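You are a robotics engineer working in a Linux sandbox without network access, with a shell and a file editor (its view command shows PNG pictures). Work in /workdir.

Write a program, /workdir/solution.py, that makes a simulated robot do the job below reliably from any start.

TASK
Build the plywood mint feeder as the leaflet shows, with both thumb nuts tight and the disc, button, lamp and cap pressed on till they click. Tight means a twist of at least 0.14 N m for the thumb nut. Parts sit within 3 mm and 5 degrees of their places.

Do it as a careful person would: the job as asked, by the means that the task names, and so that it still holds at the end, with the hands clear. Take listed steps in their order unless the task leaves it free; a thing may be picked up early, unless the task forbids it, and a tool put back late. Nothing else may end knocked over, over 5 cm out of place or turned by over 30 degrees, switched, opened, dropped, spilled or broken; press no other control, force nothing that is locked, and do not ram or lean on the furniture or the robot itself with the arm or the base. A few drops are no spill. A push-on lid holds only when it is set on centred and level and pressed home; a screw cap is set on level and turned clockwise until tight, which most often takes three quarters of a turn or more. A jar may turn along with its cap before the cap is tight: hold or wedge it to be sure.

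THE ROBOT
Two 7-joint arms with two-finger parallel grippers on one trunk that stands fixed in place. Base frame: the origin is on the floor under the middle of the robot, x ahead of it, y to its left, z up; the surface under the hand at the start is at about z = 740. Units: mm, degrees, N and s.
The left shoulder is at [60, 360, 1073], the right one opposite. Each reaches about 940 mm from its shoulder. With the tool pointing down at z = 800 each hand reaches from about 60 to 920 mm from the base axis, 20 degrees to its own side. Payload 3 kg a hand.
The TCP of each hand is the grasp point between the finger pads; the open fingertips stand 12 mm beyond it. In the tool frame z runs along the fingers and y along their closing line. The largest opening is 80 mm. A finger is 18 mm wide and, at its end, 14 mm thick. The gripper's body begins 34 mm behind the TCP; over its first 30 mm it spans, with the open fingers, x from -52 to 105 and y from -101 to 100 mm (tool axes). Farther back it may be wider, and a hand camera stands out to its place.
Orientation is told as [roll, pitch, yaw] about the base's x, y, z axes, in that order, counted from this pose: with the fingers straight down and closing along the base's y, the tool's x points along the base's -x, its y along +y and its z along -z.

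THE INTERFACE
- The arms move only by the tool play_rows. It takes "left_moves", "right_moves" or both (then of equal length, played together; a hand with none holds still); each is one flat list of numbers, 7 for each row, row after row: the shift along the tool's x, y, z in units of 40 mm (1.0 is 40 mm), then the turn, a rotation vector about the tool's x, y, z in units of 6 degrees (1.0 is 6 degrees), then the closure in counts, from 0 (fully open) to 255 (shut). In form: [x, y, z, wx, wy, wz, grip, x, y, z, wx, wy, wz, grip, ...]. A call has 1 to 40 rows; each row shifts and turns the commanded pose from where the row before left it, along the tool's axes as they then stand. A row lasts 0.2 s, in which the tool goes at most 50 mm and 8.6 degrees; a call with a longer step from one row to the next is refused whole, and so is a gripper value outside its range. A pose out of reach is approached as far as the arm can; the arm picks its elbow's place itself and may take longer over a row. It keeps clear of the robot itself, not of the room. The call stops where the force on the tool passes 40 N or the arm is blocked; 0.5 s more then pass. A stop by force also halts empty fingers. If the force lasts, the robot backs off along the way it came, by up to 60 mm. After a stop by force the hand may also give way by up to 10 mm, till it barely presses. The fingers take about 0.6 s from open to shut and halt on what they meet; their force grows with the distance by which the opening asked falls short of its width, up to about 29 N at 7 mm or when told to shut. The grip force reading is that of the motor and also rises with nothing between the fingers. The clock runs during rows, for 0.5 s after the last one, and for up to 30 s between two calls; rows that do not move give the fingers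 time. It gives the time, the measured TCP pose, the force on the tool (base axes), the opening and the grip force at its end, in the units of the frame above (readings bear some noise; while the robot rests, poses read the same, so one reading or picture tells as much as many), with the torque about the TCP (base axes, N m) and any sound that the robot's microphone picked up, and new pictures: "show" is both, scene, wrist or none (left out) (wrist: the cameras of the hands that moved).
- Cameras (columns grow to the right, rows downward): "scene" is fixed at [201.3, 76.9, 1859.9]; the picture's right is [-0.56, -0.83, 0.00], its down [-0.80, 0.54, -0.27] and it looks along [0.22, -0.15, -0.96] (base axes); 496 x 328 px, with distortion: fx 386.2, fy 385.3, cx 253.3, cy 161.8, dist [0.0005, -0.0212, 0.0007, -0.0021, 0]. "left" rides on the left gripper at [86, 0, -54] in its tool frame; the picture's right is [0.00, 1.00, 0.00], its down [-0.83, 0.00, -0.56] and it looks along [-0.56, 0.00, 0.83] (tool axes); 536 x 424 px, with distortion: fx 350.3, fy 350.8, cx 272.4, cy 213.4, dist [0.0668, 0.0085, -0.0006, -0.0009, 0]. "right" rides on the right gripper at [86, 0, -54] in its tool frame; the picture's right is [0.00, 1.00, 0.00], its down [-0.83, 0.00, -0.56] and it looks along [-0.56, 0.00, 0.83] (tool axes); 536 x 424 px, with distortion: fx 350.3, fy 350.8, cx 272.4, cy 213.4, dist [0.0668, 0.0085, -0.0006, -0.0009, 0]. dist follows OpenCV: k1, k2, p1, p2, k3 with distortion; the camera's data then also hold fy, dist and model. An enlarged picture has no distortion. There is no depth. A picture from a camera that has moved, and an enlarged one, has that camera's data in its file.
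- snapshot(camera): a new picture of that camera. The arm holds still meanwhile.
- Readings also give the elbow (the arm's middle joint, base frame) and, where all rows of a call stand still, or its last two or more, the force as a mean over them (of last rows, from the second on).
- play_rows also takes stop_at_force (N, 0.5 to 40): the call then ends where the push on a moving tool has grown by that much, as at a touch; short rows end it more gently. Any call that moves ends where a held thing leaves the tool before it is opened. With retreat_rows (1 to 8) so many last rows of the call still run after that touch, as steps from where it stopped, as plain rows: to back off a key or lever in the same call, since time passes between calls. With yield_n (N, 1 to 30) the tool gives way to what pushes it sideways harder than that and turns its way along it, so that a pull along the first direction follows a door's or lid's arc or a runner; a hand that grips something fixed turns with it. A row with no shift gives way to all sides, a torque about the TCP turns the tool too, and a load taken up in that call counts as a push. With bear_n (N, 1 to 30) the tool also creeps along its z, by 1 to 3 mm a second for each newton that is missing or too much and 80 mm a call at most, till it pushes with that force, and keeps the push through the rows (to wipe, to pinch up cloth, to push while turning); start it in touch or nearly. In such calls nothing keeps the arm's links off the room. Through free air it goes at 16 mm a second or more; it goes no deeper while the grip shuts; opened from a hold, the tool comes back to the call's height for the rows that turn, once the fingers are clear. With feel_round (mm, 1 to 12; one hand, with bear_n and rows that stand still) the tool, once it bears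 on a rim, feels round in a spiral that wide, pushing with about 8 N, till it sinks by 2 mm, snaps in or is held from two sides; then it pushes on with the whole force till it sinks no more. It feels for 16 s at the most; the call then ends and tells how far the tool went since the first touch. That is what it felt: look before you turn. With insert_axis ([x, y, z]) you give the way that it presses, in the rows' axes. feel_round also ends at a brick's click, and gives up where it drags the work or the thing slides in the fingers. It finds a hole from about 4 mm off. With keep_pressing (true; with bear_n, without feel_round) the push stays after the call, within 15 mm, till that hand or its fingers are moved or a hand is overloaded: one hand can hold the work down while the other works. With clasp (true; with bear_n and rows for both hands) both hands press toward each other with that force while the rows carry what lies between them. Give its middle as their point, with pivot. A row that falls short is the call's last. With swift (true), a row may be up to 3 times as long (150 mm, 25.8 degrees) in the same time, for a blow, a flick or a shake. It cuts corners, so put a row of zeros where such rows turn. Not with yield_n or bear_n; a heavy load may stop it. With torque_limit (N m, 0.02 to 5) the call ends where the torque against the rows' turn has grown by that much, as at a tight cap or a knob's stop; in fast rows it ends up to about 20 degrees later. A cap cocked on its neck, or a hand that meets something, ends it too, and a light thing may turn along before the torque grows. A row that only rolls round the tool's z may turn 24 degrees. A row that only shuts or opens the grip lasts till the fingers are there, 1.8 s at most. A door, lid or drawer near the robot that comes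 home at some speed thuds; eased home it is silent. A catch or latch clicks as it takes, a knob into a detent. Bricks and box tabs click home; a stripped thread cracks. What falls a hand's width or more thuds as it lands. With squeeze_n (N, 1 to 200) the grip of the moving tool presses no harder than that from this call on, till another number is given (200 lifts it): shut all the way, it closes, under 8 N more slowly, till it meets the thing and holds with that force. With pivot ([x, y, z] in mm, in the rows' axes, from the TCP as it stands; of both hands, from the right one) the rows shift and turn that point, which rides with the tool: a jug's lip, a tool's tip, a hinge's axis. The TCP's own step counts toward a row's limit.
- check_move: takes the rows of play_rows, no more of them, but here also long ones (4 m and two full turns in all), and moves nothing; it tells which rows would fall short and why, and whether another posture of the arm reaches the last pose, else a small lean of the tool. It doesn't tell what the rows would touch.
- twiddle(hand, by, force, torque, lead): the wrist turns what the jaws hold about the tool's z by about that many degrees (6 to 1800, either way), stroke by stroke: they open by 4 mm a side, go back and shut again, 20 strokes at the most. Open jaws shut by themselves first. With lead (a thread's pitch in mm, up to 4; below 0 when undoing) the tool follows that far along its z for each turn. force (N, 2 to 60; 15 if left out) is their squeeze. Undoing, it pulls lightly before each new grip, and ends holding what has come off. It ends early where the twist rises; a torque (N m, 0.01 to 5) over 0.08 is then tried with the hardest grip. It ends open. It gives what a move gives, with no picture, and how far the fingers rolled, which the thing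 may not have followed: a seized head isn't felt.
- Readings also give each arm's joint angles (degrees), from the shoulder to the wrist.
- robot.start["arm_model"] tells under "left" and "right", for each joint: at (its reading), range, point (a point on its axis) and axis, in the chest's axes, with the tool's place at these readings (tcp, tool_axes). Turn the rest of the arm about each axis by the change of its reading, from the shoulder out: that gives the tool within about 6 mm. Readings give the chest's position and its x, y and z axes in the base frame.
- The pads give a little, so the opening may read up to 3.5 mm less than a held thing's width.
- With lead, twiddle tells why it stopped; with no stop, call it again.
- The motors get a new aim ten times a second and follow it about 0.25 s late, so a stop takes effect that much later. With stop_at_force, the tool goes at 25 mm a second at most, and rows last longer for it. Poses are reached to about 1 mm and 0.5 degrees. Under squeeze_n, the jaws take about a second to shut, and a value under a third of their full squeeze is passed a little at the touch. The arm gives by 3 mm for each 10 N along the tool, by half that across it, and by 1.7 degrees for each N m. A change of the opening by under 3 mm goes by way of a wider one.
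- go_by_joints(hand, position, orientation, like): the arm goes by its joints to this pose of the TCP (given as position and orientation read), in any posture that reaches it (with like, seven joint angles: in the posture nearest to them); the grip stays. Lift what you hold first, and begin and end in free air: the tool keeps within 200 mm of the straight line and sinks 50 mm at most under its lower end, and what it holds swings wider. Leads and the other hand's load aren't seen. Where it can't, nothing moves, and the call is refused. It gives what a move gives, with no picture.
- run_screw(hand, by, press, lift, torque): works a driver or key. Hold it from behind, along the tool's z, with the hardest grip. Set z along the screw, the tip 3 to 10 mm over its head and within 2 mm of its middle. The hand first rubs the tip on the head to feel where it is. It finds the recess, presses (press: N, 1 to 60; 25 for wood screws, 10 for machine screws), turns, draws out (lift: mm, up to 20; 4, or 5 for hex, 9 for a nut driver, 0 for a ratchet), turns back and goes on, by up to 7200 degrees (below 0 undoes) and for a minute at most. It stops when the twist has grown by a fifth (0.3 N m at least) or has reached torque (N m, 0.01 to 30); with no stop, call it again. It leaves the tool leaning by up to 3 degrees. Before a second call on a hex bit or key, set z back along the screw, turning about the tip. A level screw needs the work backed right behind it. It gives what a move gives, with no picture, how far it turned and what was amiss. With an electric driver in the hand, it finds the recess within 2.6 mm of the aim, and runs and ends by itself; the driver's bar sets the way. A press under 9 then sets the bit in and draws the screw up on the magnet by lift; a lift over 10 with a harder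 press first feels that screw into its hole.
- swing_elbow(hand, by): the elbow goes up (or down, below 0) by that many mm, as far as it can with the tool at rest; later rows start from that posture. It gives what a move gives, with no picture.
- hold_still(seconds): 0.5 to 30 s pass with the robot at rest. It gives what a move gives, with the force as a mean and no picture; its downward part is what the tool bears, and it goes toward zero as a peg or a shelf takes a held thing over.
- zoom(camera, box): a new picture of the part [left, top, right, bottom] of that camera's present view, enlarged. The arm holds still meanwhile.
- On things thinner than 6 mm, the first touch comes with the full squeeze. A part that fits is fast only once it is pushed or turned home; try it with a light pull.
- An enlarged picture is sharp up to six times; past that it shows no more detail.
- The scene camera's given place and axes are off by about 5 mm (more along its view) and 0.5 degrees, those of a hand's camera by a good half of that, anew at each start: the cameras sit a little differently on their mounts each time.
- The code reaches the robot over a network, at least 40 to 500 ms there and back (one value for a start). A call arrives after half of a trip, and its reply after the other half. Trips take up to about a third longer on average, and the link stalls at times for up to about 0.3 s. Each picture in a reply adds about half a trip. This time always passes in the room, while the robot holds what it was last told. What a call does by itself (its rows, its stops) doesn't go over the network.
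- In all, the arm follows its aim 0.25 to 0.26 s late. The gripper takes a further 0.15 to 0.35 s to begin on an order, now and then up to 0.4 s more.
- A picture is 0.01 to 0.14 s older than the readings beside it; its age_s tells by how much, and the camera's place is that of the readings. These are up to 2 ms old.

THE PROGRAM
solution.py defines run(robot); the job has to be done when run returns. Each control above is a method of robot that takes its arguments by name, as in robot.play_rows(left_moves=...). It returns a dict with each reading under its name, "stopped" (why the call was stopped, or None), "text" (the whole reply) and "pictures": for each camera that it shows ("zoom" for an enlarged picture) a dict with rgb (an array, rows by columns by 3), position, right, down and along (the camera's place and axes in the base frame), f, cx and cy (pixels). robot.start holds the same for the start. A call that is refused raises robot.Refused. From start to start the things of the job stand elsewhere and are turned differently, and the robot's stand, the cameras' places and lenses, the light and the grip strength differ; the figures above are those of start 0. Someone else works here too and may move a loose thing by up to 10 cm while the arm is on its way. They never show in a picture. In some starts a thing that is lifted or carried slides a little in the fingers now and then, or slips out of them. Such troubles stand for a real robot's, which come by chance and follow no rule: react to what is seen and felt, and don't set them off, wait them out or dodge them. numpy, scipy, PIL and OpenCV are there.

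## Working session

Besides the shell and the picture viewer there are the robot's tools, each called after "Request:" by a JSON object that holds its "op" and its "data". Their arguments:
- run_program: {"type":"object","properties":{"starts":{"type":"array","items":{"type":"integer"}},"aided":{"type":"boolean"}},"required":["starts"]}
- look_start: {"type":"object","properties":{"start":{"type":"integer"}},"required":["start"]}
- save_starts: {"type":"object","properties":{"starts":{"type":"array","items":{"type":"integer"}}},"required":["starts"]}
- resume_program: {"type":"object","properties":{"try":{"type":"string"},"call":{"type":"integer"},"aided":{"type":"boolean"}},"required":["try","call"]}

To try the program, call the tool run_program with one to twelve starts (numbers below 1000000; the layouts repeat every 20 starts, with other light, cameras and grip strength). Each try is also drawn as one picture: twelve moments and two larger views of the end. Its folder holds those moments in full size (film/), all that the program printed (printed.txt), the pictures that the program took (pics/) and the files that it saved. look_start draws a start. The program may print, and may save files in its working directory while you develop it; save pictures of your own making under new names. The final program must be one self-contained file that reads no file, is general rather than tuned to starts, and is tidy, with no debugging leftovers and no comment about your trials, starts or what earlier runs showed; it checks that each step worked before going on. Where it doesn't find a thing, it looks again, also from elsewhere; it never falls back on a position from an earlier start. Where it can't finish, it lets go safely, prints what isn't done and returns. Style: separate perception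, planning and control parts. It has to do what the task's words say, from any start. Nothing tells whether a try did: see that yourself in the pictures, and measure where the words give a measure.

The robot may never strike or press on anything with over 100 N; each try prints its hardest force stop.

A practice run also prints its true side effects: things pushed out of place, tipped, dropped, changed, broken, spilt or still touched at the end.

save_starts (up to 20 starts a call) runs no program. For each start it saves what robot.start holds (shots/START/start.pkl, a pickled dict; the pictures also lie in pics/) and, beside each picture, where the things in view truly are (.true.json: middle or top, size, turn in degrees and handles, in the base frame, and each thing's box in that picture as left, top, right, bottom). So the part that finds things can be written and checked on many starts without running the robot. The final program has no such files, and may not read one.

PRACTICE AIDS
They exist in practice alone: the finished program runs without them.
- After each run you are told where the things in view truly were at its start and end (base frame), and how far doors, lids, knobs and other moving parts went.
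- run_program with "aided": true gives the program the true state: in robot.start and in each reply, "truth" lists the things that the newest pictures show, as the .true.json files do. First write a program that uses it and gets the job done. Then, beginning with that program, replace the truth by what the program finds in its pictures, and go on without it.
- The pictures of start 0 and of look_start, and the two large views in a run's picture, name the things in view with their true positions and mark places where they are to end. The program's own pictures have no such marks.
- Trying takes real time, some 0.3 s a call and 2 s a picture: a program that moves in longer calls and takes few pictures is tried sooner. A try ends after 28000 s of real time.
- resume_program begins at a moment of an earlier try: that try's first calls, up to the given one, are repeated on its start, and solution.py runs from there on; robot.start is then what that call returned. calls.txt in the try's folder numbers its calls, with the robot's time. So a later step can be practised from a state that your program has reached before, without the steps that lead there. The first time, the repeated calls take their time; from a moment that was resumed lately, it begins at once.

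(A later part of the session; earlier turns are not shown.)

View /workdir/v/a.png

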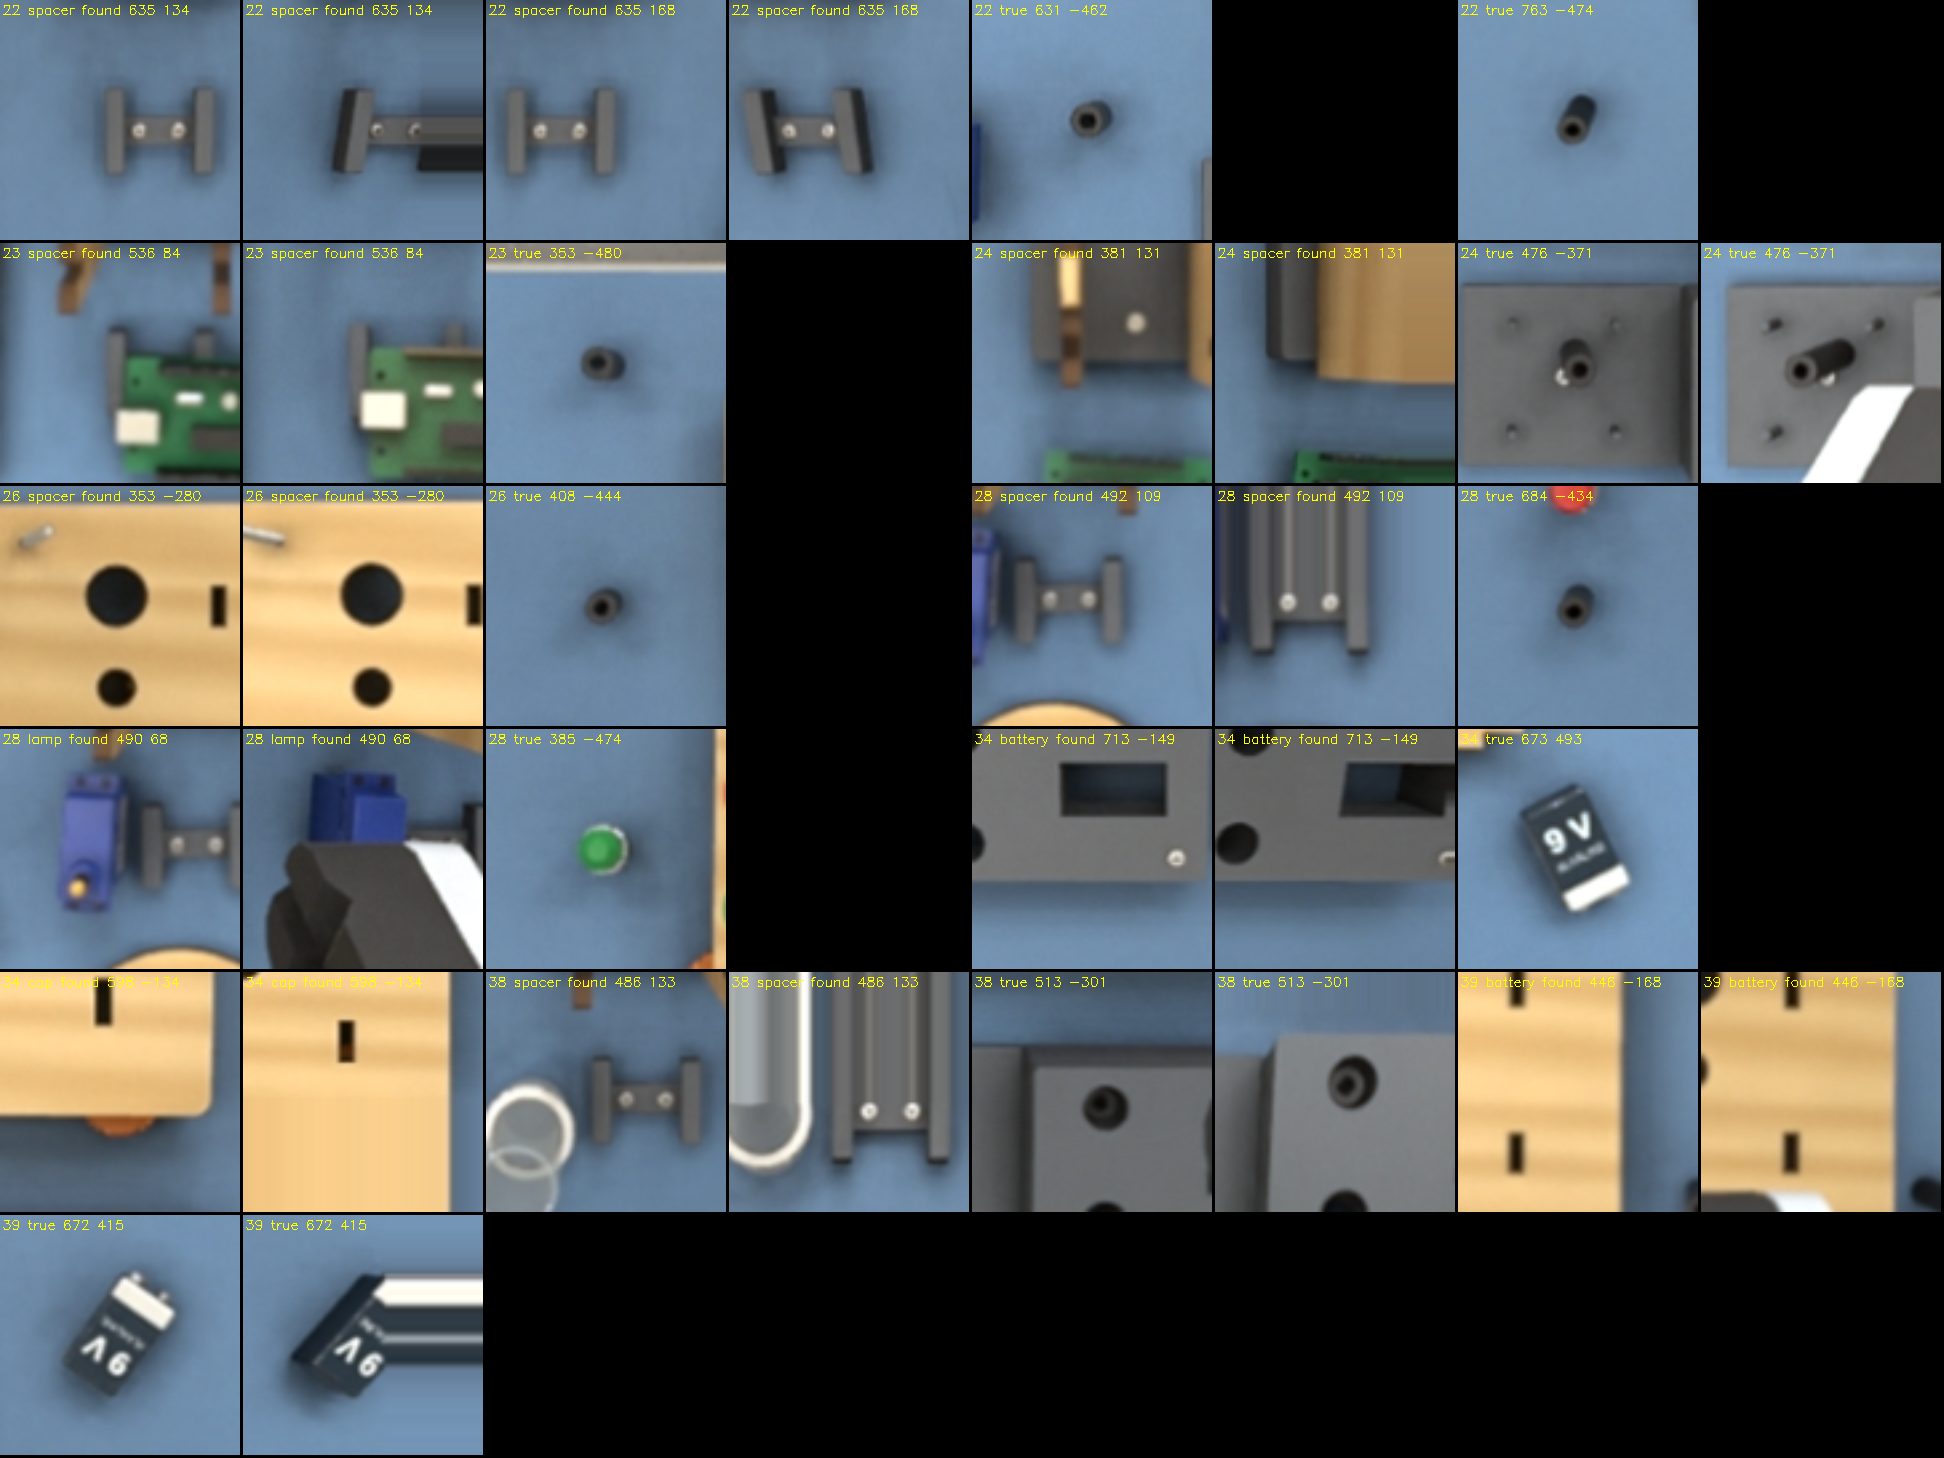

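```bash
cd /workdir && ls && wc -l src/*.py
```

```text
__pycache__
cal.pkl
colours.pkl
core.py
core0.py
dbg.py
e1.py
e2.py
e3.py
e4.py
exp0.py
lib0.py
meas.py
mk.py
mont.py
o1.txt
o2.txt
pics
runs
shots
solution.py
src
start0
sv.py
t1.py
t10.py
t11.py
t12.py
t13.py
t14.py
t15.py
t16.py
t2.py
t3.py
t4.py
t5.py
t6.py
t7.py
t8.py
t9.py
v
  190 src/a_geometry.py
  177 src/b_models.py
  247 src/c_perception.py
  235 src/d_search.py
  205 src/e_planning.py
   84 src/f_control.py
 1138 total
```

```bash
cd /workdir && cat src/a_geometry.py src/b_models.py
```

```text
"""Builds the plywood mint feeder of the leaflet with a two-armed robot.

The file has five parts: geometry, models of the parts, perception, planning and control,
followed by the steps of the leaflet.  Units are mm, degrees and N.  A pose is a 4 x 4 matrix.
"""
import itertools

import cv2
import numpy as np
from scipy.optimize import least_squares
from scipy.spatial import ConvexHull, cKDTree
from scipy.spatial.transform import Rotation

# ======================================================================================
# Geometry
# ======================================================================================

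inv = np.linalg.inv
norm = np.linalg.norm
UP = np.array([0.0, 0.0, 1.0])


def pose(x=0.0, y=0.0, z=0.0, yaw=0.0, pitch=0.0, roll=0.0):
    T = np.eye(4)
    T[:3, :3] = Rotation.from_euler("xyz", [roll, pitch, yaw], degrees=True).as_matrix()
    T[:3, 3] = x, y, z
    return T


def frame(origin, axes):
    T = np.eye(4)
    T[:3, :3] = Rotation.from_matrix(axes).as_matrix()
    T[:3, 3] = origin
    return T


def twist(v):
    """The pose made of a shift and a rotation vector."""
    T = np.eye(4)
    T[:3, :3] = Rotation.from_rotvec(v[3:6], degrees=True).as_matrix()
    T[:3, 3] = v[:3]
    return T


def untwist(T):
    return np.r_[T[:3, 3], Rotation.from_matrix(T[:3, :3]).as_rotvec(degrees=True)]


def apply(T, points):
    return np.asarray(points) @ T[:3, :3].T + T[:3, 3]


def shifted(T, by):
    T = T.copy()
    T[:3, 3] += by
    return T


def unit(v):
    return v / np.maximum(norm(v, axis=-1, keepdims=True), 1e-9)


def wrap(angle, period=360.0):
    return (angle + period / 2) % period - period / 2


def yaw_of(T):
    return np.degrees(np.arctan2(T[1, 0], T[0, 0]))


def tilt_of(T):
    return np.degrees(np.arccos(np.clip(T[2, 2], -1, 1)))


def circle(diameter, x=0.0, y=0.0):
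    n = int(np.clip(9 * np.sqrt(diameter / 2), 12, 64))
    a = np.arange(n) * 2 * np.pi / n
    r = diameter / 2 * (1 + (np.pi / n) ** 2 / 3)
    return np.c_[x + r * np.cos(a), y + r * np.sin(a)]


def box(length, width, x=0.0, y=0.0, corner=0.0):
    points = []
    for k, (sx, sy) in enumerate([(1, 1), (-1, 1), (-1, -1), (1, -1)]):
        for a in np.radians(90 * k + (np.arange(5) * 22.5 if corner else np.zeros(1))):
            points.append([x + sx * (length / 2 - corner) + corner * np.cos(a),
                           y + sy * (width / 2 - corner) + corner * np.sin(a)])
    return np.array(points)


def mirrored(half):
    """The outline whose right half, from the bottom to the top, is given."""
    half = np.array(half, float)
    return np.vstack([half, half[::-1] * [-1, 1]])


class Solid:
    """A prism: an outline with holes, drawn out from low to high along z of its own frame."""

    def __init__(self, outline, low, high, face, side=None, holes=(), at=np.eye(4), exact=True):
        self.low, self.high, self.at, self.exact = low, high, at, exact
        self.face, self.side = face, side or face
        self.loops = [outline] + [hole[::-1] for hole in holes]
        self.start = np.vstack(self.loops)
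        run = np.vstack([np.roll(loop, -1, 0) - loop for loop in self.loops])
        self.length = norm(run, axis=1)
        self.along = unit(run)
        self.normal = self.along[:, ::-1] * [1, -1]
        first = np.cumsum([0] + [len(loop) for loop in self.loops])
        self.before = np.concatenate([np.roll(np.arange(a, b), 1) for a, b in zip(first, first[1:])])
        self.crease = (self.along * self.along[self.before]).sum(1) < 0.8
        self.bounds = np.array([[*outline.min(0), low], [*outline.max(0), high]])

    def cast(self, origin, rays, limit):
        """Which rays hit before their limit, how far away, on which normal, and whether on a side."""
        rays = np.where(abs(rays) < 1e-7, 1e-7, rays)
        a, b = (self.bounds[0] - origin) / rays, (self.bounds[1] - origin) / rays
        near, far = np.minimum(a, b), np.maximum(a, b)
        enter, leave = near.max(1), far.min(1)
        index = np.flatnonzero((enter < leave) & (leave > 0) & (enter < limit))
        flat = rays[index, :2].astype(np.float32)
        near, far = near[index, 2:], far[index, 2:]
        slope = flat @ np.float32(self.normal.T)
        slope[slope == 0] = 1e-9
        offset = self.start - origin[:2]
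        t = np.float32((offset * self.normal).sum(1)) / slope
        s = t * (flat @ np.float32(self.along.T)) - np.float32((offset * self.along).sum(1))
        crosses = (s >= 0) & (s < self.length)
        beyond = crosses & (t > near)
        on_face = (beyond.sum(1) % 2 == 1) & (near[:, 0] > 0)
        t = np.where(beyond & (slope < 0) & (t < far) & (t > 0), t, np.inf)
        wall = t.argmin(1)
        depth = np.where(on_face, near[:, 0], t.min(1))
        normal = np.c_[self.normal[wall] * ~on_face[:, None], -np.sign(rays[index, 2]) * on_face]
        hit = depth < limit[index]
        return index[hit], depth[hit], normal[hit], ~on_face[hit]

    def rim(self, step):
        """Evenly spaced points of the loops, and the wall on which each lies."""
        ends = np.cumsum(self.length)
        s = np.arange(step / 2, ends[-1], step) if ends[-1] > step else np.zeros(1)
        wall = np.searchsorted(ends, s)
        return self.start[wall] + self.along[wall] * (s - ends[wall] + self.length[wall])[:, None], wall

    def edges(self, eye, step):
        """Points and directions of the edges and outlines that face an eye."""
        facing = ((eye[:2] - self.start) * self.normal).sum(1) > 0
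        xy, wall = self.rim(step)
        points, directions = [], []
        for z, open_to_eye in ((self.low, eye[2] < self.low), (self.high, eye[2] > self.high)):
            keep = facing[wall] | open_to_eye
            points.append(np.c_[xy, np.full(len(xy), z)][keep])
            directions.append(np.c_[self.along[wall], np.zeros(len(xy))][keep])
        upright = self.start[(facing != facing[self.before]) | (facing & self.crease)]
        for z in np.arange(self.low + step / 2, self.high - step / 4, step):
            points.append(np.c_[upright, np.full(len(upright), z)])
            directions.append(np.tile(UP, (len(upright), 1)))
        return np.vstack(points), np.vstack(directions)

    def surface(self, step):
        """Points all over the surface, their normals, and whether they lie on a side."""
        low, high = self.bounds
        xs, ys, zs = (np.linspace(a, b, 2 * max(1, round((b - a) / step)) + 1)[1::2] for a, b in zip(low, high))
        grid = np.array(list(itertools.product(xs, ys)))
        above = np.r_[high[:2] + 1, high[2] + 1e5]
        grid = grid[self.cast(above, np.c_[grid, np.full(len(grid), high[2])] - above, np.full(len(grid), 1 + 1e-7))[0]]
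        xy, wall = self.rim(step)
        points = [np.c_[grid, np.full(len(grid), z)] for z in (self.low, self.high)]
        normals = [np.tile(sign * UP, (len(grid), 1)) for sign in (-1, 1)]
        points += [np.c_[xy, np.full(len(xy), z)] for z in zs]
        normals += [np.c_[self.normal[wall], np.zeros(len(xy))]] * len(zs)
        points = np.vstack(points)
        return points, np.vstack(normals), np.arange(len(points)) >= 2 * len(grid)

    def areas(self, side):
        """The share of the surface that each point of the surface stands for."""
        face = (self.start * self.normal).sum(1) @ self.length
        return np.where(side, self.length.sum() * (self.high - self.low) / max(side.sum(), 1), face / max((~side).sum(), 1))

    def holds(self, points):
        offset = points[:, None, :2] - self.start
        run = self.along * self.length[:, None]
        spans = (offset[..., 1] > 0) != (offset[..., 1] > run[:, 1])
        crossings = spans & (((offset * self.normal).sum(2) < 0) == (run[:, 1] > 0))
        return (crossings.sum(1) % 2 == 1) & (points[:, 2] > self.low) & (points[:, 2] < self.high)

    def cloud(self, step):
        """Points on the surface and on its rims."""
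        xy = np.vstack([self.rim(step / 2)[0], self.start[self.crease]])
        return np.vstack([self.surface(step)[0]] + [np.c_[xy, np.full(len(xy), z)] for z in (self.low, self.high)])


# ======================================================================================
# Models of the parts, of the fixtures and of the hand
# ======================================================================================

# Colours of level surfaces once a picture is balanced on the table, and the share that upright ones keep.
COLOURS = {
    "table": ((68, 86, 104), 0.5),
    "wood": ((153, 128, 88), 0.54),
    "cut": ((64, 50, 37), 0.65),
    "white": ((155, 150, 141), 0.6),
    "paper": ((148, 145, 136), 1.0),
    "clear": ((100, 108, 114), 0.82),
    "black": ((42, 43, 45), 0.5),
    "grey": ((72, 73, 75), 0.45),
    "rack": ((48, 47, 47), 0.58),
    "steel": ((143, 138, 128), 0.65),
    "brass": ((150, 122, 50), 0.5),
    "blue": ((47, 56, 97), 0.62),
    "circuit": ((38, 66, 45), 0.5),
    "red": ((133, 48, 41), 0.58),
    "green": ((48, 103, 56), 0.65),
    "orange": ((163, 93, 40), 0.55),
    "hand": ((25, 25, 25), 0.8),
}
MATERIAL = {name: k for k, name in enumerate(COLOURS)}
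ALONG_X = frame((0, 0, 0), [[0, 0, 1], [1, 0, 0], [0, 1, 0]])
ALONG_Y = frame((0, 0, 0), [[1, 0, 0], [0, 0, -1], [0, 1, 0]])
LEAN = 27
SLOTS = [(x, y) for x in (-1, 1) for y in (-1, 1)]
PINS = [(30 * x, 13.5 * y) for x, y in SLOTS]
STUDS = [(26, -57), (26, 57)]


def ring(outer, inner, low, high, material, x=0.0, y=0.0, exact=True):
    holes = [circle(inner, x, y)] if inner else []
    return Solid(circle(outer, x, y), low, high, material, holes=holes, exact=exact)


def block(length, width, low, high, material, x=0.0, y=0.0, exact=True):
    return Solid(box(length, width, x, y), low, high, material, exact=exact)


def plywood(outline, low, high, holes=(), at=np.eye(4)):
    return Solid(outline, low, high, "wood", "cut", holes, at)


def base_solids():
    slots = [box(6.4, 20.4, 50 * x, 36 * y) for x, y in SLOTS]
    return [plywood(box(210, 150, corner=6), 0, 7, slots),
            plywood(box(210, 150, corner=6), 7, 12, slots + [circle(53.1, -10, -36), box(27.6, 49.7, -78, 0)]),
            *[ring(6, 0, 12, 17, "brass", x, y + 34, False) for x, y in PINS],
            *[ring(2.6, 0, 17, 22, "brass", x, y + 34, False) for x, y in PINS]]


def deck_solids():
    holes = [box(6.4, 16.4, 50 * x, 32 * y) for x, y in SLOTS]
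    holes += [circle(15.4, -10, 0), circle(24.5, -10, -36), circle(16.6, 73, -22), circle(16.6, 73, 22)]
    return [plywood(box(180, 144, corner=6), 0, 6, holes),
            ring(26.8, 17.7, 6, 6.3, "red", 73, -22), ring(26.8, 17.7, 6, 6.3, "green", 73, 22),
            *[ring(4.7, 0, 6, 45.2, "steel", x, y) for x, y in STUDS]]


def wall_solids():
    half = [(26, 9), (26, 0), (46, 0), (46, 9), (67, 9), (67, 86), (65, 88), (59, 88), (57.3, 86), (57.3, 73),
            (50.8, 73), (50.8, 86), (49, 88), (17, 88), (15.3, 86), (15.3, 70)]
    return [plywood(mirrored(half), -3, 3, [circle(30, 0, 40.5)], ALONG_X),
            *[block(5, 15, 88, 94, "wood", 0, y, False) for y in (-32, 32)]]


def brace_solids():
    half = [(46.75, 0), (46.75, 15), (53.25, 15), (53.25, 0), (65, 0), (65, 30)]
    return [plywood(mirrored(half), -3, 3, at=ALONG_Y)]


def plate_solids():
    half = [(46.5, -21), (46.5, -15), (62, -15), (62, 15), (46.5, 15), (46.5, 21)]
    return [plywood(mirrored(half), 0, 6, [box(41, 21)])]


def board_solids():
    return [Solid(box(68, 46), 0, 1.6, "circuit", holes=[circle(3.2, x, y) for x, y in PINS]),
            block(15.8, 11.8, 1.6, 12, "steel", -28, 0), block(33.9, 8.5, 1.6, 5.6, "black", 10.1, -7.2),
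            *[block(45.8, 2.6, 1.6, 9.8, "black", 2.2, y) for y in (-21, 21)]]


def knob_solids(colour):
    return [ring(15.1, 0, 0, 18, "black"), ring(19.1, 0, 18, 21.5, "steel")] + {
        "red": [ring(16.2, 0, 21.5, 31.2, colour)],
        "green": [ring(16.2, 0, 21.5, 27.6, colour), ring(10, 0, 27.6, 32, colour, exact=False)]}[colour]


SOLIDS = {
    "base": base_solids(),
    "deck": deck_solids(),
    "wall": wall_solids(),
    "brace": brace_solids(),
    "plate": plate_solids(),
    "board": board_solids(),
    "button": knob_solids("red"),
    "lamp": knob_solids("green"),
    "dish": [ring(51.8, 0, 0, 3.2, "white"), ring(51.8, 45.9, 3.2, 20.1, "white")],
    "battery": [Solid(box(26, 45, 0, 1.5), 0, 16.5, "rack", "black"), block(26, 8.6, 16.5, 16.6, "white", 0, -16.7),
                block(20, 3, 5, 12.5, "steel", 0, -22.5, False)],
    "servo": [block(39.4, 19.6, 0, 37.6, "blue"), block(53.9, 18.9, 27, 29.1, "blue"),
              ring(12.6, 0, 37.6, 42, "blue", -10), ring(5.6, 0, 42, 52.4, "brass", -10)],
    "disc": [plywood(circle(103.9), 0, 5, [circle(23.7, 36)]), ring(21.9, 0, 5, 16.9, "white")],
    "spacer": [ring(12.9, 5.8, 0, 25, "black")],
    "bridge": [plywood(box(40, 138, corner=3), 0, 6, [circle(28.7)] + [circle(5.7, 0, y) for _, y in STUDS])],
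    "nut": [ring(12, 5.7, 0, 4, "brass", exact=False), ring(19.6, 5.7, 4, 14, "brass")],
    "tube": [ring(27.9, 25, 0, 85, "clear"), ring(34.9, 27.9, 24.4, 29.2, "white")],
    "cap": [ring(33.9, 28.5, 0, 8, "orange"), ring(33.9, 0, 8, 11.9, "orange")],
    "leaflet": [Solid(box(3, 420, 1.5), 0, 300, "paper", at=pose(z=1, pitch=LEAN)), block(190, 420, 0, 2, "paper", 95)],
    "wall rack": [Solid(box(84, 119, corner=3), 0, 12, "rack")],
    "brace rack": [Solid(box(145, 74, corner=4), 0, 12, "rack")],
    "holder": [Solid(box(74, 124, corner=3), 0, 30, "grey",
                     holes=[box(21.5, 41.5, 0, 25), circle(17, -22, -35), circle(17, 22, -35)]),
               block(70, 120, 0, 3, "black", exact=False), block(74, 90, 0, 5, "grey", 0, -107),
               *[ring(5, 0, 5, 13, "grey", 22 * x, -110 + 21 * y, False) for x, y in SLOTS]],
}

FURNITURE = ("leaflet", "holder", "base")
ROUND = ("dish", "button", "lamp", "spacer", "nut", "tube", "cap")
TWO_FOLD = ("wall", "brace", "plate", "bridge")
# The heights of the racks and risers on which the kit holds some of its parts.
STANDS = {"wall": 3, "brace": 3, "board": 10, "plate": 16, "bridge": 16, "deck": 22}
# The ways in which a part can rest other than upright, as pitch and roll.
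TUMBLED = {
    "dish": [(0, 180)],
    "battery": [(90, 0), (-90, 0)],
    "wall": [(90, 0)],
    "brace": [(0, 90)],
    "servo": [(0, 90), (0, -90)],
    "button": [(0, 85), (0, 180)],
    "lamp": [(0, 85)],
    "disc": [(0, 163)],
    "spacer": [(0, 90)],
    "nut": [(0, 90), (0, 180)],
    "tube": [(0, 94), (0, 180)],
    "cap": [(0, 90), (0, 180)],
}


def rests(kind):
    return [pose(pitch=pitch, roll=roll) for pitch, roll in [(0, 0), *TUMBLED.get(kind, ())]]


class Thing:
    """A part or a fixture, and where it is believed to be."""

    clouds = {}

    def __init__(self, kind, T, solids=None):
        self.kind, self.T = kind, T
        self.solids = solids or SOLIDS[kind]
        self.radius = max(norm(abs(solid.bounds).max(0)) + norm(solid.at[:3, 3]) for solid in self.solids)

    @property
    def shape(self):
        """Points on the surface, in the thing's own frame."""
        if self.kind not in self.clouds:
            self.clouds[self.kind] = np.vstack([apply(solid.at, solid.cloud(4.0)) for solid in self.solids])
        return self.clouds[self.kind]

    @property
    def cloud(self):
        return apply(self.T, self.shape)


def hand_model(tool, width):
    """The fingers, for what they hide from the hand's camera."""
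    solids = []
    for sign in (-1, 1):
        solids.append(block(19, 15, -7, 12.5, "hand", 0, sign * (width / 2 + 7), False))
        solids.append(block(23, 28, -40, -5, "hand", 0, sign * (width / 2 + 13.5), False))
    return Thing("hand", tool, solids)
```

```bash
cd /workdir && cat src/c_perception.py
```

```text
# ======================================================================================
# Perception: pictures, edge fitting and camera calibration
# ======================================================================================

DOWN = np.diag([-1.0, 1.0, -1.0, 1.0])
ALBEDO = np.array([colour for colour, _ in COLOURS.values()], np.float32)
UPRIGHT = np.array([share for _, share in COLOURS.values()])


def shaded(material, level):
    """The colours of surfaces whose normals point upward by so much."""
    return ALBEDO[material] * (UPRIGHT[material] + (1 - UPRIGHT[material]) * np.clip(level, 0, 1))[:, None]


def tool_pose(reply, side):
    roll, pitch, yaw = reply[side + "_orientation"]
    return pose(*reply[side + "_position"], yaw, pitch, roll) @ DOWN


def picture_pose(picture):
    return frame(picture["position"], np.c_[picture["right"], picture["down"], picture["along"]])


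class Camera:
    """A hand camera: its mount as told, and what calibration adds to it."""

    def __init__(self, start, side):
        self.lens = start["pictures"][side]
        tool = tool_pose(start, side)
        seen = inv(tool) @ picture_pose(self.lens)
        self.mount = frame((86, 0, -54), seen[:3, :3])
        self.offset = tool[:3, :3] @ (seen[:3, 3] - self.mount[:3, 3])
        self.error = np.zeros(6)
        self.gain = np.ones(3)


class View:
    """A picture without distortion, together with the hand that took it."""

    def __init__(self, picture, camera, width):
        self.camera, self.width = camera, width
        self.focus = np.array([picture["f"], picture.get("fy", picture["f"])])
        self.centre = np.array([picture["cx"], picture["cy"]])
        self.raw = np.float32(picture["rgb"])
        self.size = np.array(self.raw.shape[1::-1])
        if "dist" in picture:
            dist, corner = np.array(picture["dist"]), norm(self.size / 2 / self.focus)
            given = np.vstack([np.c_[np.diag(self.focus), self.centre], UP])
            self.focus = self.focus * max(1, 1 + 0.8 * dist[0] * corner ** 2 + 0.8 * dist[1] * corner ** 4)
            wanted = np.vstack([np.c_[np.diag(self.focus), self.centre], UP])
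            maps = cv2.initUndistortRectifyMap(given, dist, None, wanted, tuple(self.size), cv2.CV_32FC1)
            self.raw = cv2.remap(self.raw, *maps, cv2.INTER_CUBIC, borderMode=cv2.BORDER_REPLICATE)
        self.smooth = cv2.GaussianBlur(self.raw, (0, 0), 0.8)
        self.told = shifted(picture_pose(picture), -camera.offset)
        self.tool = self.told @ inv(camera.mount)

    @property
    def T(self):
        return self.told @ twist(self.camera.error)

    def project(self, points):
        local = apply(inv(self.T), points)
        return local[..., :2] / np.maximum(local[..., 2:], 1e-3) * self.focus + self.centre

    def rays(self, pixels):
        """Rays of unit depth."""
        return np.c_[(pixels - self.centre) / self.focus, np.ones(len(pixels))] @ self.T[:3, :3].T

    def inside(self, pixels, margin=0.0):
        return ((pixels >= margin) & (pixels <= self.size - 1 - margin)).all(-1)

    def colours(self, pixels):
        pixels = np.float32(pixels)
        return self.camera.gain * cv2.remap(self.smooth, pixels[..., 0], pixels[..., 1], cv2.INTER_LINEAR,
                                            borderMode=cv2.BORDER_REPLICATE)

    def render(self, pixels, things):
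        """Depth, material, colour and index of the thing that the models show at these pixels."""
        eye, rays = self.T[:3, 3], self.rays(pixels)
        depth = np.full(len(rays), 1e4)
        material = np.zeros(len(rays), int)
        level = np.ones(len(rays))
        owner = np.full(len(rays), -1)
        directions = unit(rays)
        for k, thing in enumerate([*things, hand_model(self.tool, self.width)]):
            to = thing.T[:3, 3] - eye
            near = np.flatnonzero(to @ to - (directions @ to) ** 2 < thing.radius ** 2)
            for solid in thing.solids if len(near) else ():
                T = thing.T @ solid.at
                index, far, normal, side = solid.cast(apply(inv(T), eye), rays[near] @ T[:3, :3], depth[near])
                index = near[index]
                depth[index], owner[index], level[index] = far, k, normal @ T[2, :3]
                material[index] = np.where(side, MATERIAL[solid.side], MATERIAL[solid.face])
        return depth, material, shaded(material, level), owner


class Edges:
    """The edges that a thing should show in a view, and how the picture responds across each."""

    STEP = 0.5

    def __init__(self, view, thing, others, reach):
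        self.view = view
        eye = view.T[:3, 3]
        scale = view.focus[0] / norm(thing.T[:3, 3] - eye)
        points, directions = [], []
        for solid in thing.solids:
            if solid.exact:
                step = max(4 / scale, thing.radius / 60)
                p, d = solid.edges(apply(inv(thing.T @ solid.at), eye), step)
                points.append(apply(solid.at, p))
                directions.append(d @ solid.at[:3, :3].T)
        points, directions = np.vstack(points), np.vstack(directions)
        world = apply(thing.T, points)
        pixels = view.project(world)
        along = view.project(apply(thing.T, points + 0.1 * directions)) - pixels
        keep = view.inside(pixels, 4) & (norm(along, axis=1) > 0.015 * scale)
        points, world, pixels, across = points[keep], world[keep], pixels[keep], unit(along[keep])[:, ::-1] * [1, -1]
        depth = apply(inv(view.T), world)[:, 2]
        sides = np.vstack([pixels + k * across for k in (-1.3, 1.3, -0.2, 0.2)])
        far, material, colour, _ = (a.reshape(4, len(pixels), *a.shape[1:])
                                    for a in view.render(sides, [thing, *others]))
        weights, contrast = self.telling_colour(colour[0], colour[1])
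        keep = ((far[2:].max(0) > depth - 0.7) & (far[2:].min(0) < depth + 0.7 + 2 / scale)
                & (material != MATERIAL["hand"]).all(0) & (contrast > 1.6))
        self.points, self.pixels, self.across = points[keep], pixels[keep], across[keep]
        self.materials = material[:2, keep].T
        self.weight = np.minimum(contrast[keep] / 6, 1)
        self.scale = view.focus[0] / depth[keep]
        self.half = int(min(reach * scale + 3, 120) / self.STEP)
        self.response = self.respond(weights[keep]) if keep.any() else np.zeros((0, 2 * self.half + 1))

    @staticmethod
    def telling_colour(first, second):
        """The mix of channels that tells two colours apart whatever the shade, and how well it does."""
        spread = 16 * np.eye(3) + sum(0.04 * c[:, :, None] * c[:, None] + 0.001 * (c ** 2)[:, :, None] * np.eye(3)
                                      for c in (first, second))
        weights = np.linalg.solve(spread, (second - first)[..., None])[..., 0]
        contrast = (weights * (second - first)).sum(1)
        return weights / np.maximum(contrast, 1e-6)[:, None], np.sqrt(contrast)

    def respond(self, weights):
        s = np.arange(-self.half - 2, self.half + 3) * self.STEP
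        line = self.pixels[:, None] + self.across[:, None] * s[:, None]
        profile = (self.view.colours(line) * weights[:, None]).sum(2)
        return (profile[:, 4:] - profile[:, :-4]) * self.view.inside(line[:, 2:-2], 1)

    def offsets(self, T):
        """How far across each edge the model moves if the thing is at T, in pixels."""
        return ((self.view.project(apply(T, self.points)) - self.pixels) * self.across).sum(1)

    def support(self, offsets, blur):
        """How well the picture shows edges at each row of offsets."""
        peaks = np.float32(np.clip(self.response / 0.3, 0, 1.5) ** 0.7)
        width = blur * np.median(self.scale) / self.STEP
        if width > 0.7:
            peaks = cv2.dilate(peaks, np.ones((1, 2 * int(width / 2) + 1)))
            peaks = cv2.GaussianBlur(peaks, (2 * int(2 * width) + 1, 1), width / 1.5)
        column = np.clip(np.rint(offsets / self.STEP).astype(int) + self.half, 0, 2 * self.half)
        return peaks[np.arange(len(peaks)), column] @ self.weight

    def nearest(self, offsets, window):
        """The offsets of the edges found within a window round those given, and which were found."""
        s = (np.arange(2 * self.half + 1) - self.half) * self.STEP
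        r = self.response
        peak = np.zeros(r.shape, bool)
        peak[:, 1:-1] = (r[:, 1:-1] >= r[:, :-2]) & (r[:, 1:-1] > r[:, 2:]) & (r[:, 1:-1] > 0.09)
        away = (s - offsets[:, None]) / window[:, None]
        merit = np.where(peak & (abs(away) < 1), r * (1 - 0.6 * away ** 2), 0)
        row, k = np.arange(len(r)), np.clip(merit.argmax(1), 1, len(s) - 2)
        a, b, c = r[row, k - 1], r[row, k], r[row, k + 1]
        return s[k] + self.STEP * np.clip(0.5 * (a - c) / np.minimum(a - 2 * b + c, -1e-6), -1, 1), merit.max(1) > 0


def fit(thing, views, others, spread, about=None):
    """Moves a thing to where its edges are seen and returns the share of them that were found.

    The spread tells how far it may be off in the six directions of the frame called about.
    """
    spread = np.maximum(np.array(spread, float), 1e-3)
    about = frame(thing.T[:3, 3], np.eye(3)) if about is None else about
    local = inv(about) @ thing.T
    lever = np.r_[1, 1, 1, np.radians([thing.radius + norm(local[:3, 3])] * 3)]
    chance = np.random.default_rng(0)
    x, quality = np.zeros(6), 0.0
    doubt = min(2.5 * norm(spread * lever), 30.0)

    def placed(v):
        return about @ twist(v) @ local

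    for reach in [r for r in (doubt, doubt / 2, doubt / 5) if r > 1.2] + [1.2, 0.6]:
        thing.T = placed(x)
        sets = [e for e in (Edges(view, thing, others, reach) for view in views) if len(e.points) > 4]
        if not sets:
            return 0.0
        slopes = [np.stack([e.offsets(placed(x + 0.01 * d)) * 100 for d in np.eye(6)], 1) for e in sets]
        step = np.zeros(6)
        for share in (1, 0.4, 0.15) if reach > 0.6 else ():
            tries = step + chance.normal(size=(700, 6)) * spread * share * min(1.2, 2 * reach / doubt)
            tries[0] = step
            merit = sum(e.support(tries @ J.T, reach * share / 8) for e, J in zip(sets, slopes))
            merit = merit / sum(e.weight.sum() for e in sets) - 0.006 * (((x + tries) / spread) ** 2).sum(1)
            step = tries[merit.argmax()]
        for window in (0.6, 0.4, 0.3):
            A, b = np.diag(spread ** -2), -x / spread ** 2
            found = 0.0
            for e, J in zip(sets, slopes):
                limit = np.maximum(window * e.scale, 1.5 + window)
                seen, ok = e.nearest(J @ step, limit)
                noise = np.maximum(0.05 * e.scale, 0.35)
                w = e.weight * ok / (noise ** 2 + (seen - J @ step) ** 2) * min(0.3, 60 / len(J))
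                A, b = A + J.T @ (J * w[:, None]), b + J.T @ (seen * w)
                found += e.weight @ (ok & (abs(seen - J @ step) < np.maximum(0.3 * e.scale, 1.0)))
            step = np.linalg.solve(A, b)
        x = x + step
        quality = found / sum(e.weight.sum() for e in sets)
    thing.T = placed(x)
    return quality


def calibrate(sightings, world):
    """Finds the cameras' errors together with the poses of level things that they saw from several sides."""
    cameras = list({view.camera: 0 for _, view in sightings})
    things = list({thing: 0 for thing, _ in sightings})
    poses = [thing.T for thing in things]
    x = np.r_[np.ravel([camera.error for camera in cameras]), np.zeros(4 * len(things))]
    prior = np.r_[np.tile([4, 4, 8, 0.4, 0.4, 0.4], len(cameras)), np.tile([20, 20, 10, 20], len(things))]

    def misfit(v):
        for k, camera in enumerate(cameras):
            camera.error = v[6 * k:6 * k + 6]
        for thing, T, (dx, dy, dz, turn) in zip(things, poses, v[6 * len(cameras):].reshape(-1, 4)):
            thing.T = shifted(T, (dx, dy, dz)) @ pose(yaw=turn)
        return np.concatenate([((e.offsets(thing.T) - seen) * e.weight)[ok] for thing, e, seen, ok in matches]
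                              + [v / prior])

    for alone in (True, False):
        matches = []
        for thing, view in sightings:
            copy, others = Thing(thing.kind, thing.T), [other for other in world if other is not thing]
            if not alone or fit(copy, [view], others, (3, 3, 4, 0.3, 0.3, 1)) > 0.4:
                e = Edges(view, copy, others, 0.6)
                matches.append((thing, e, *e.nearest(np.zeros(len(e.points)), np.maximum(0.4 * e.scale, 1.5))))
        x = least_squares(misfit, x, loss="soft_l1", f_scale=0.3, x_scale=prior).x
    return np.median(abs(misfit(x)))
```

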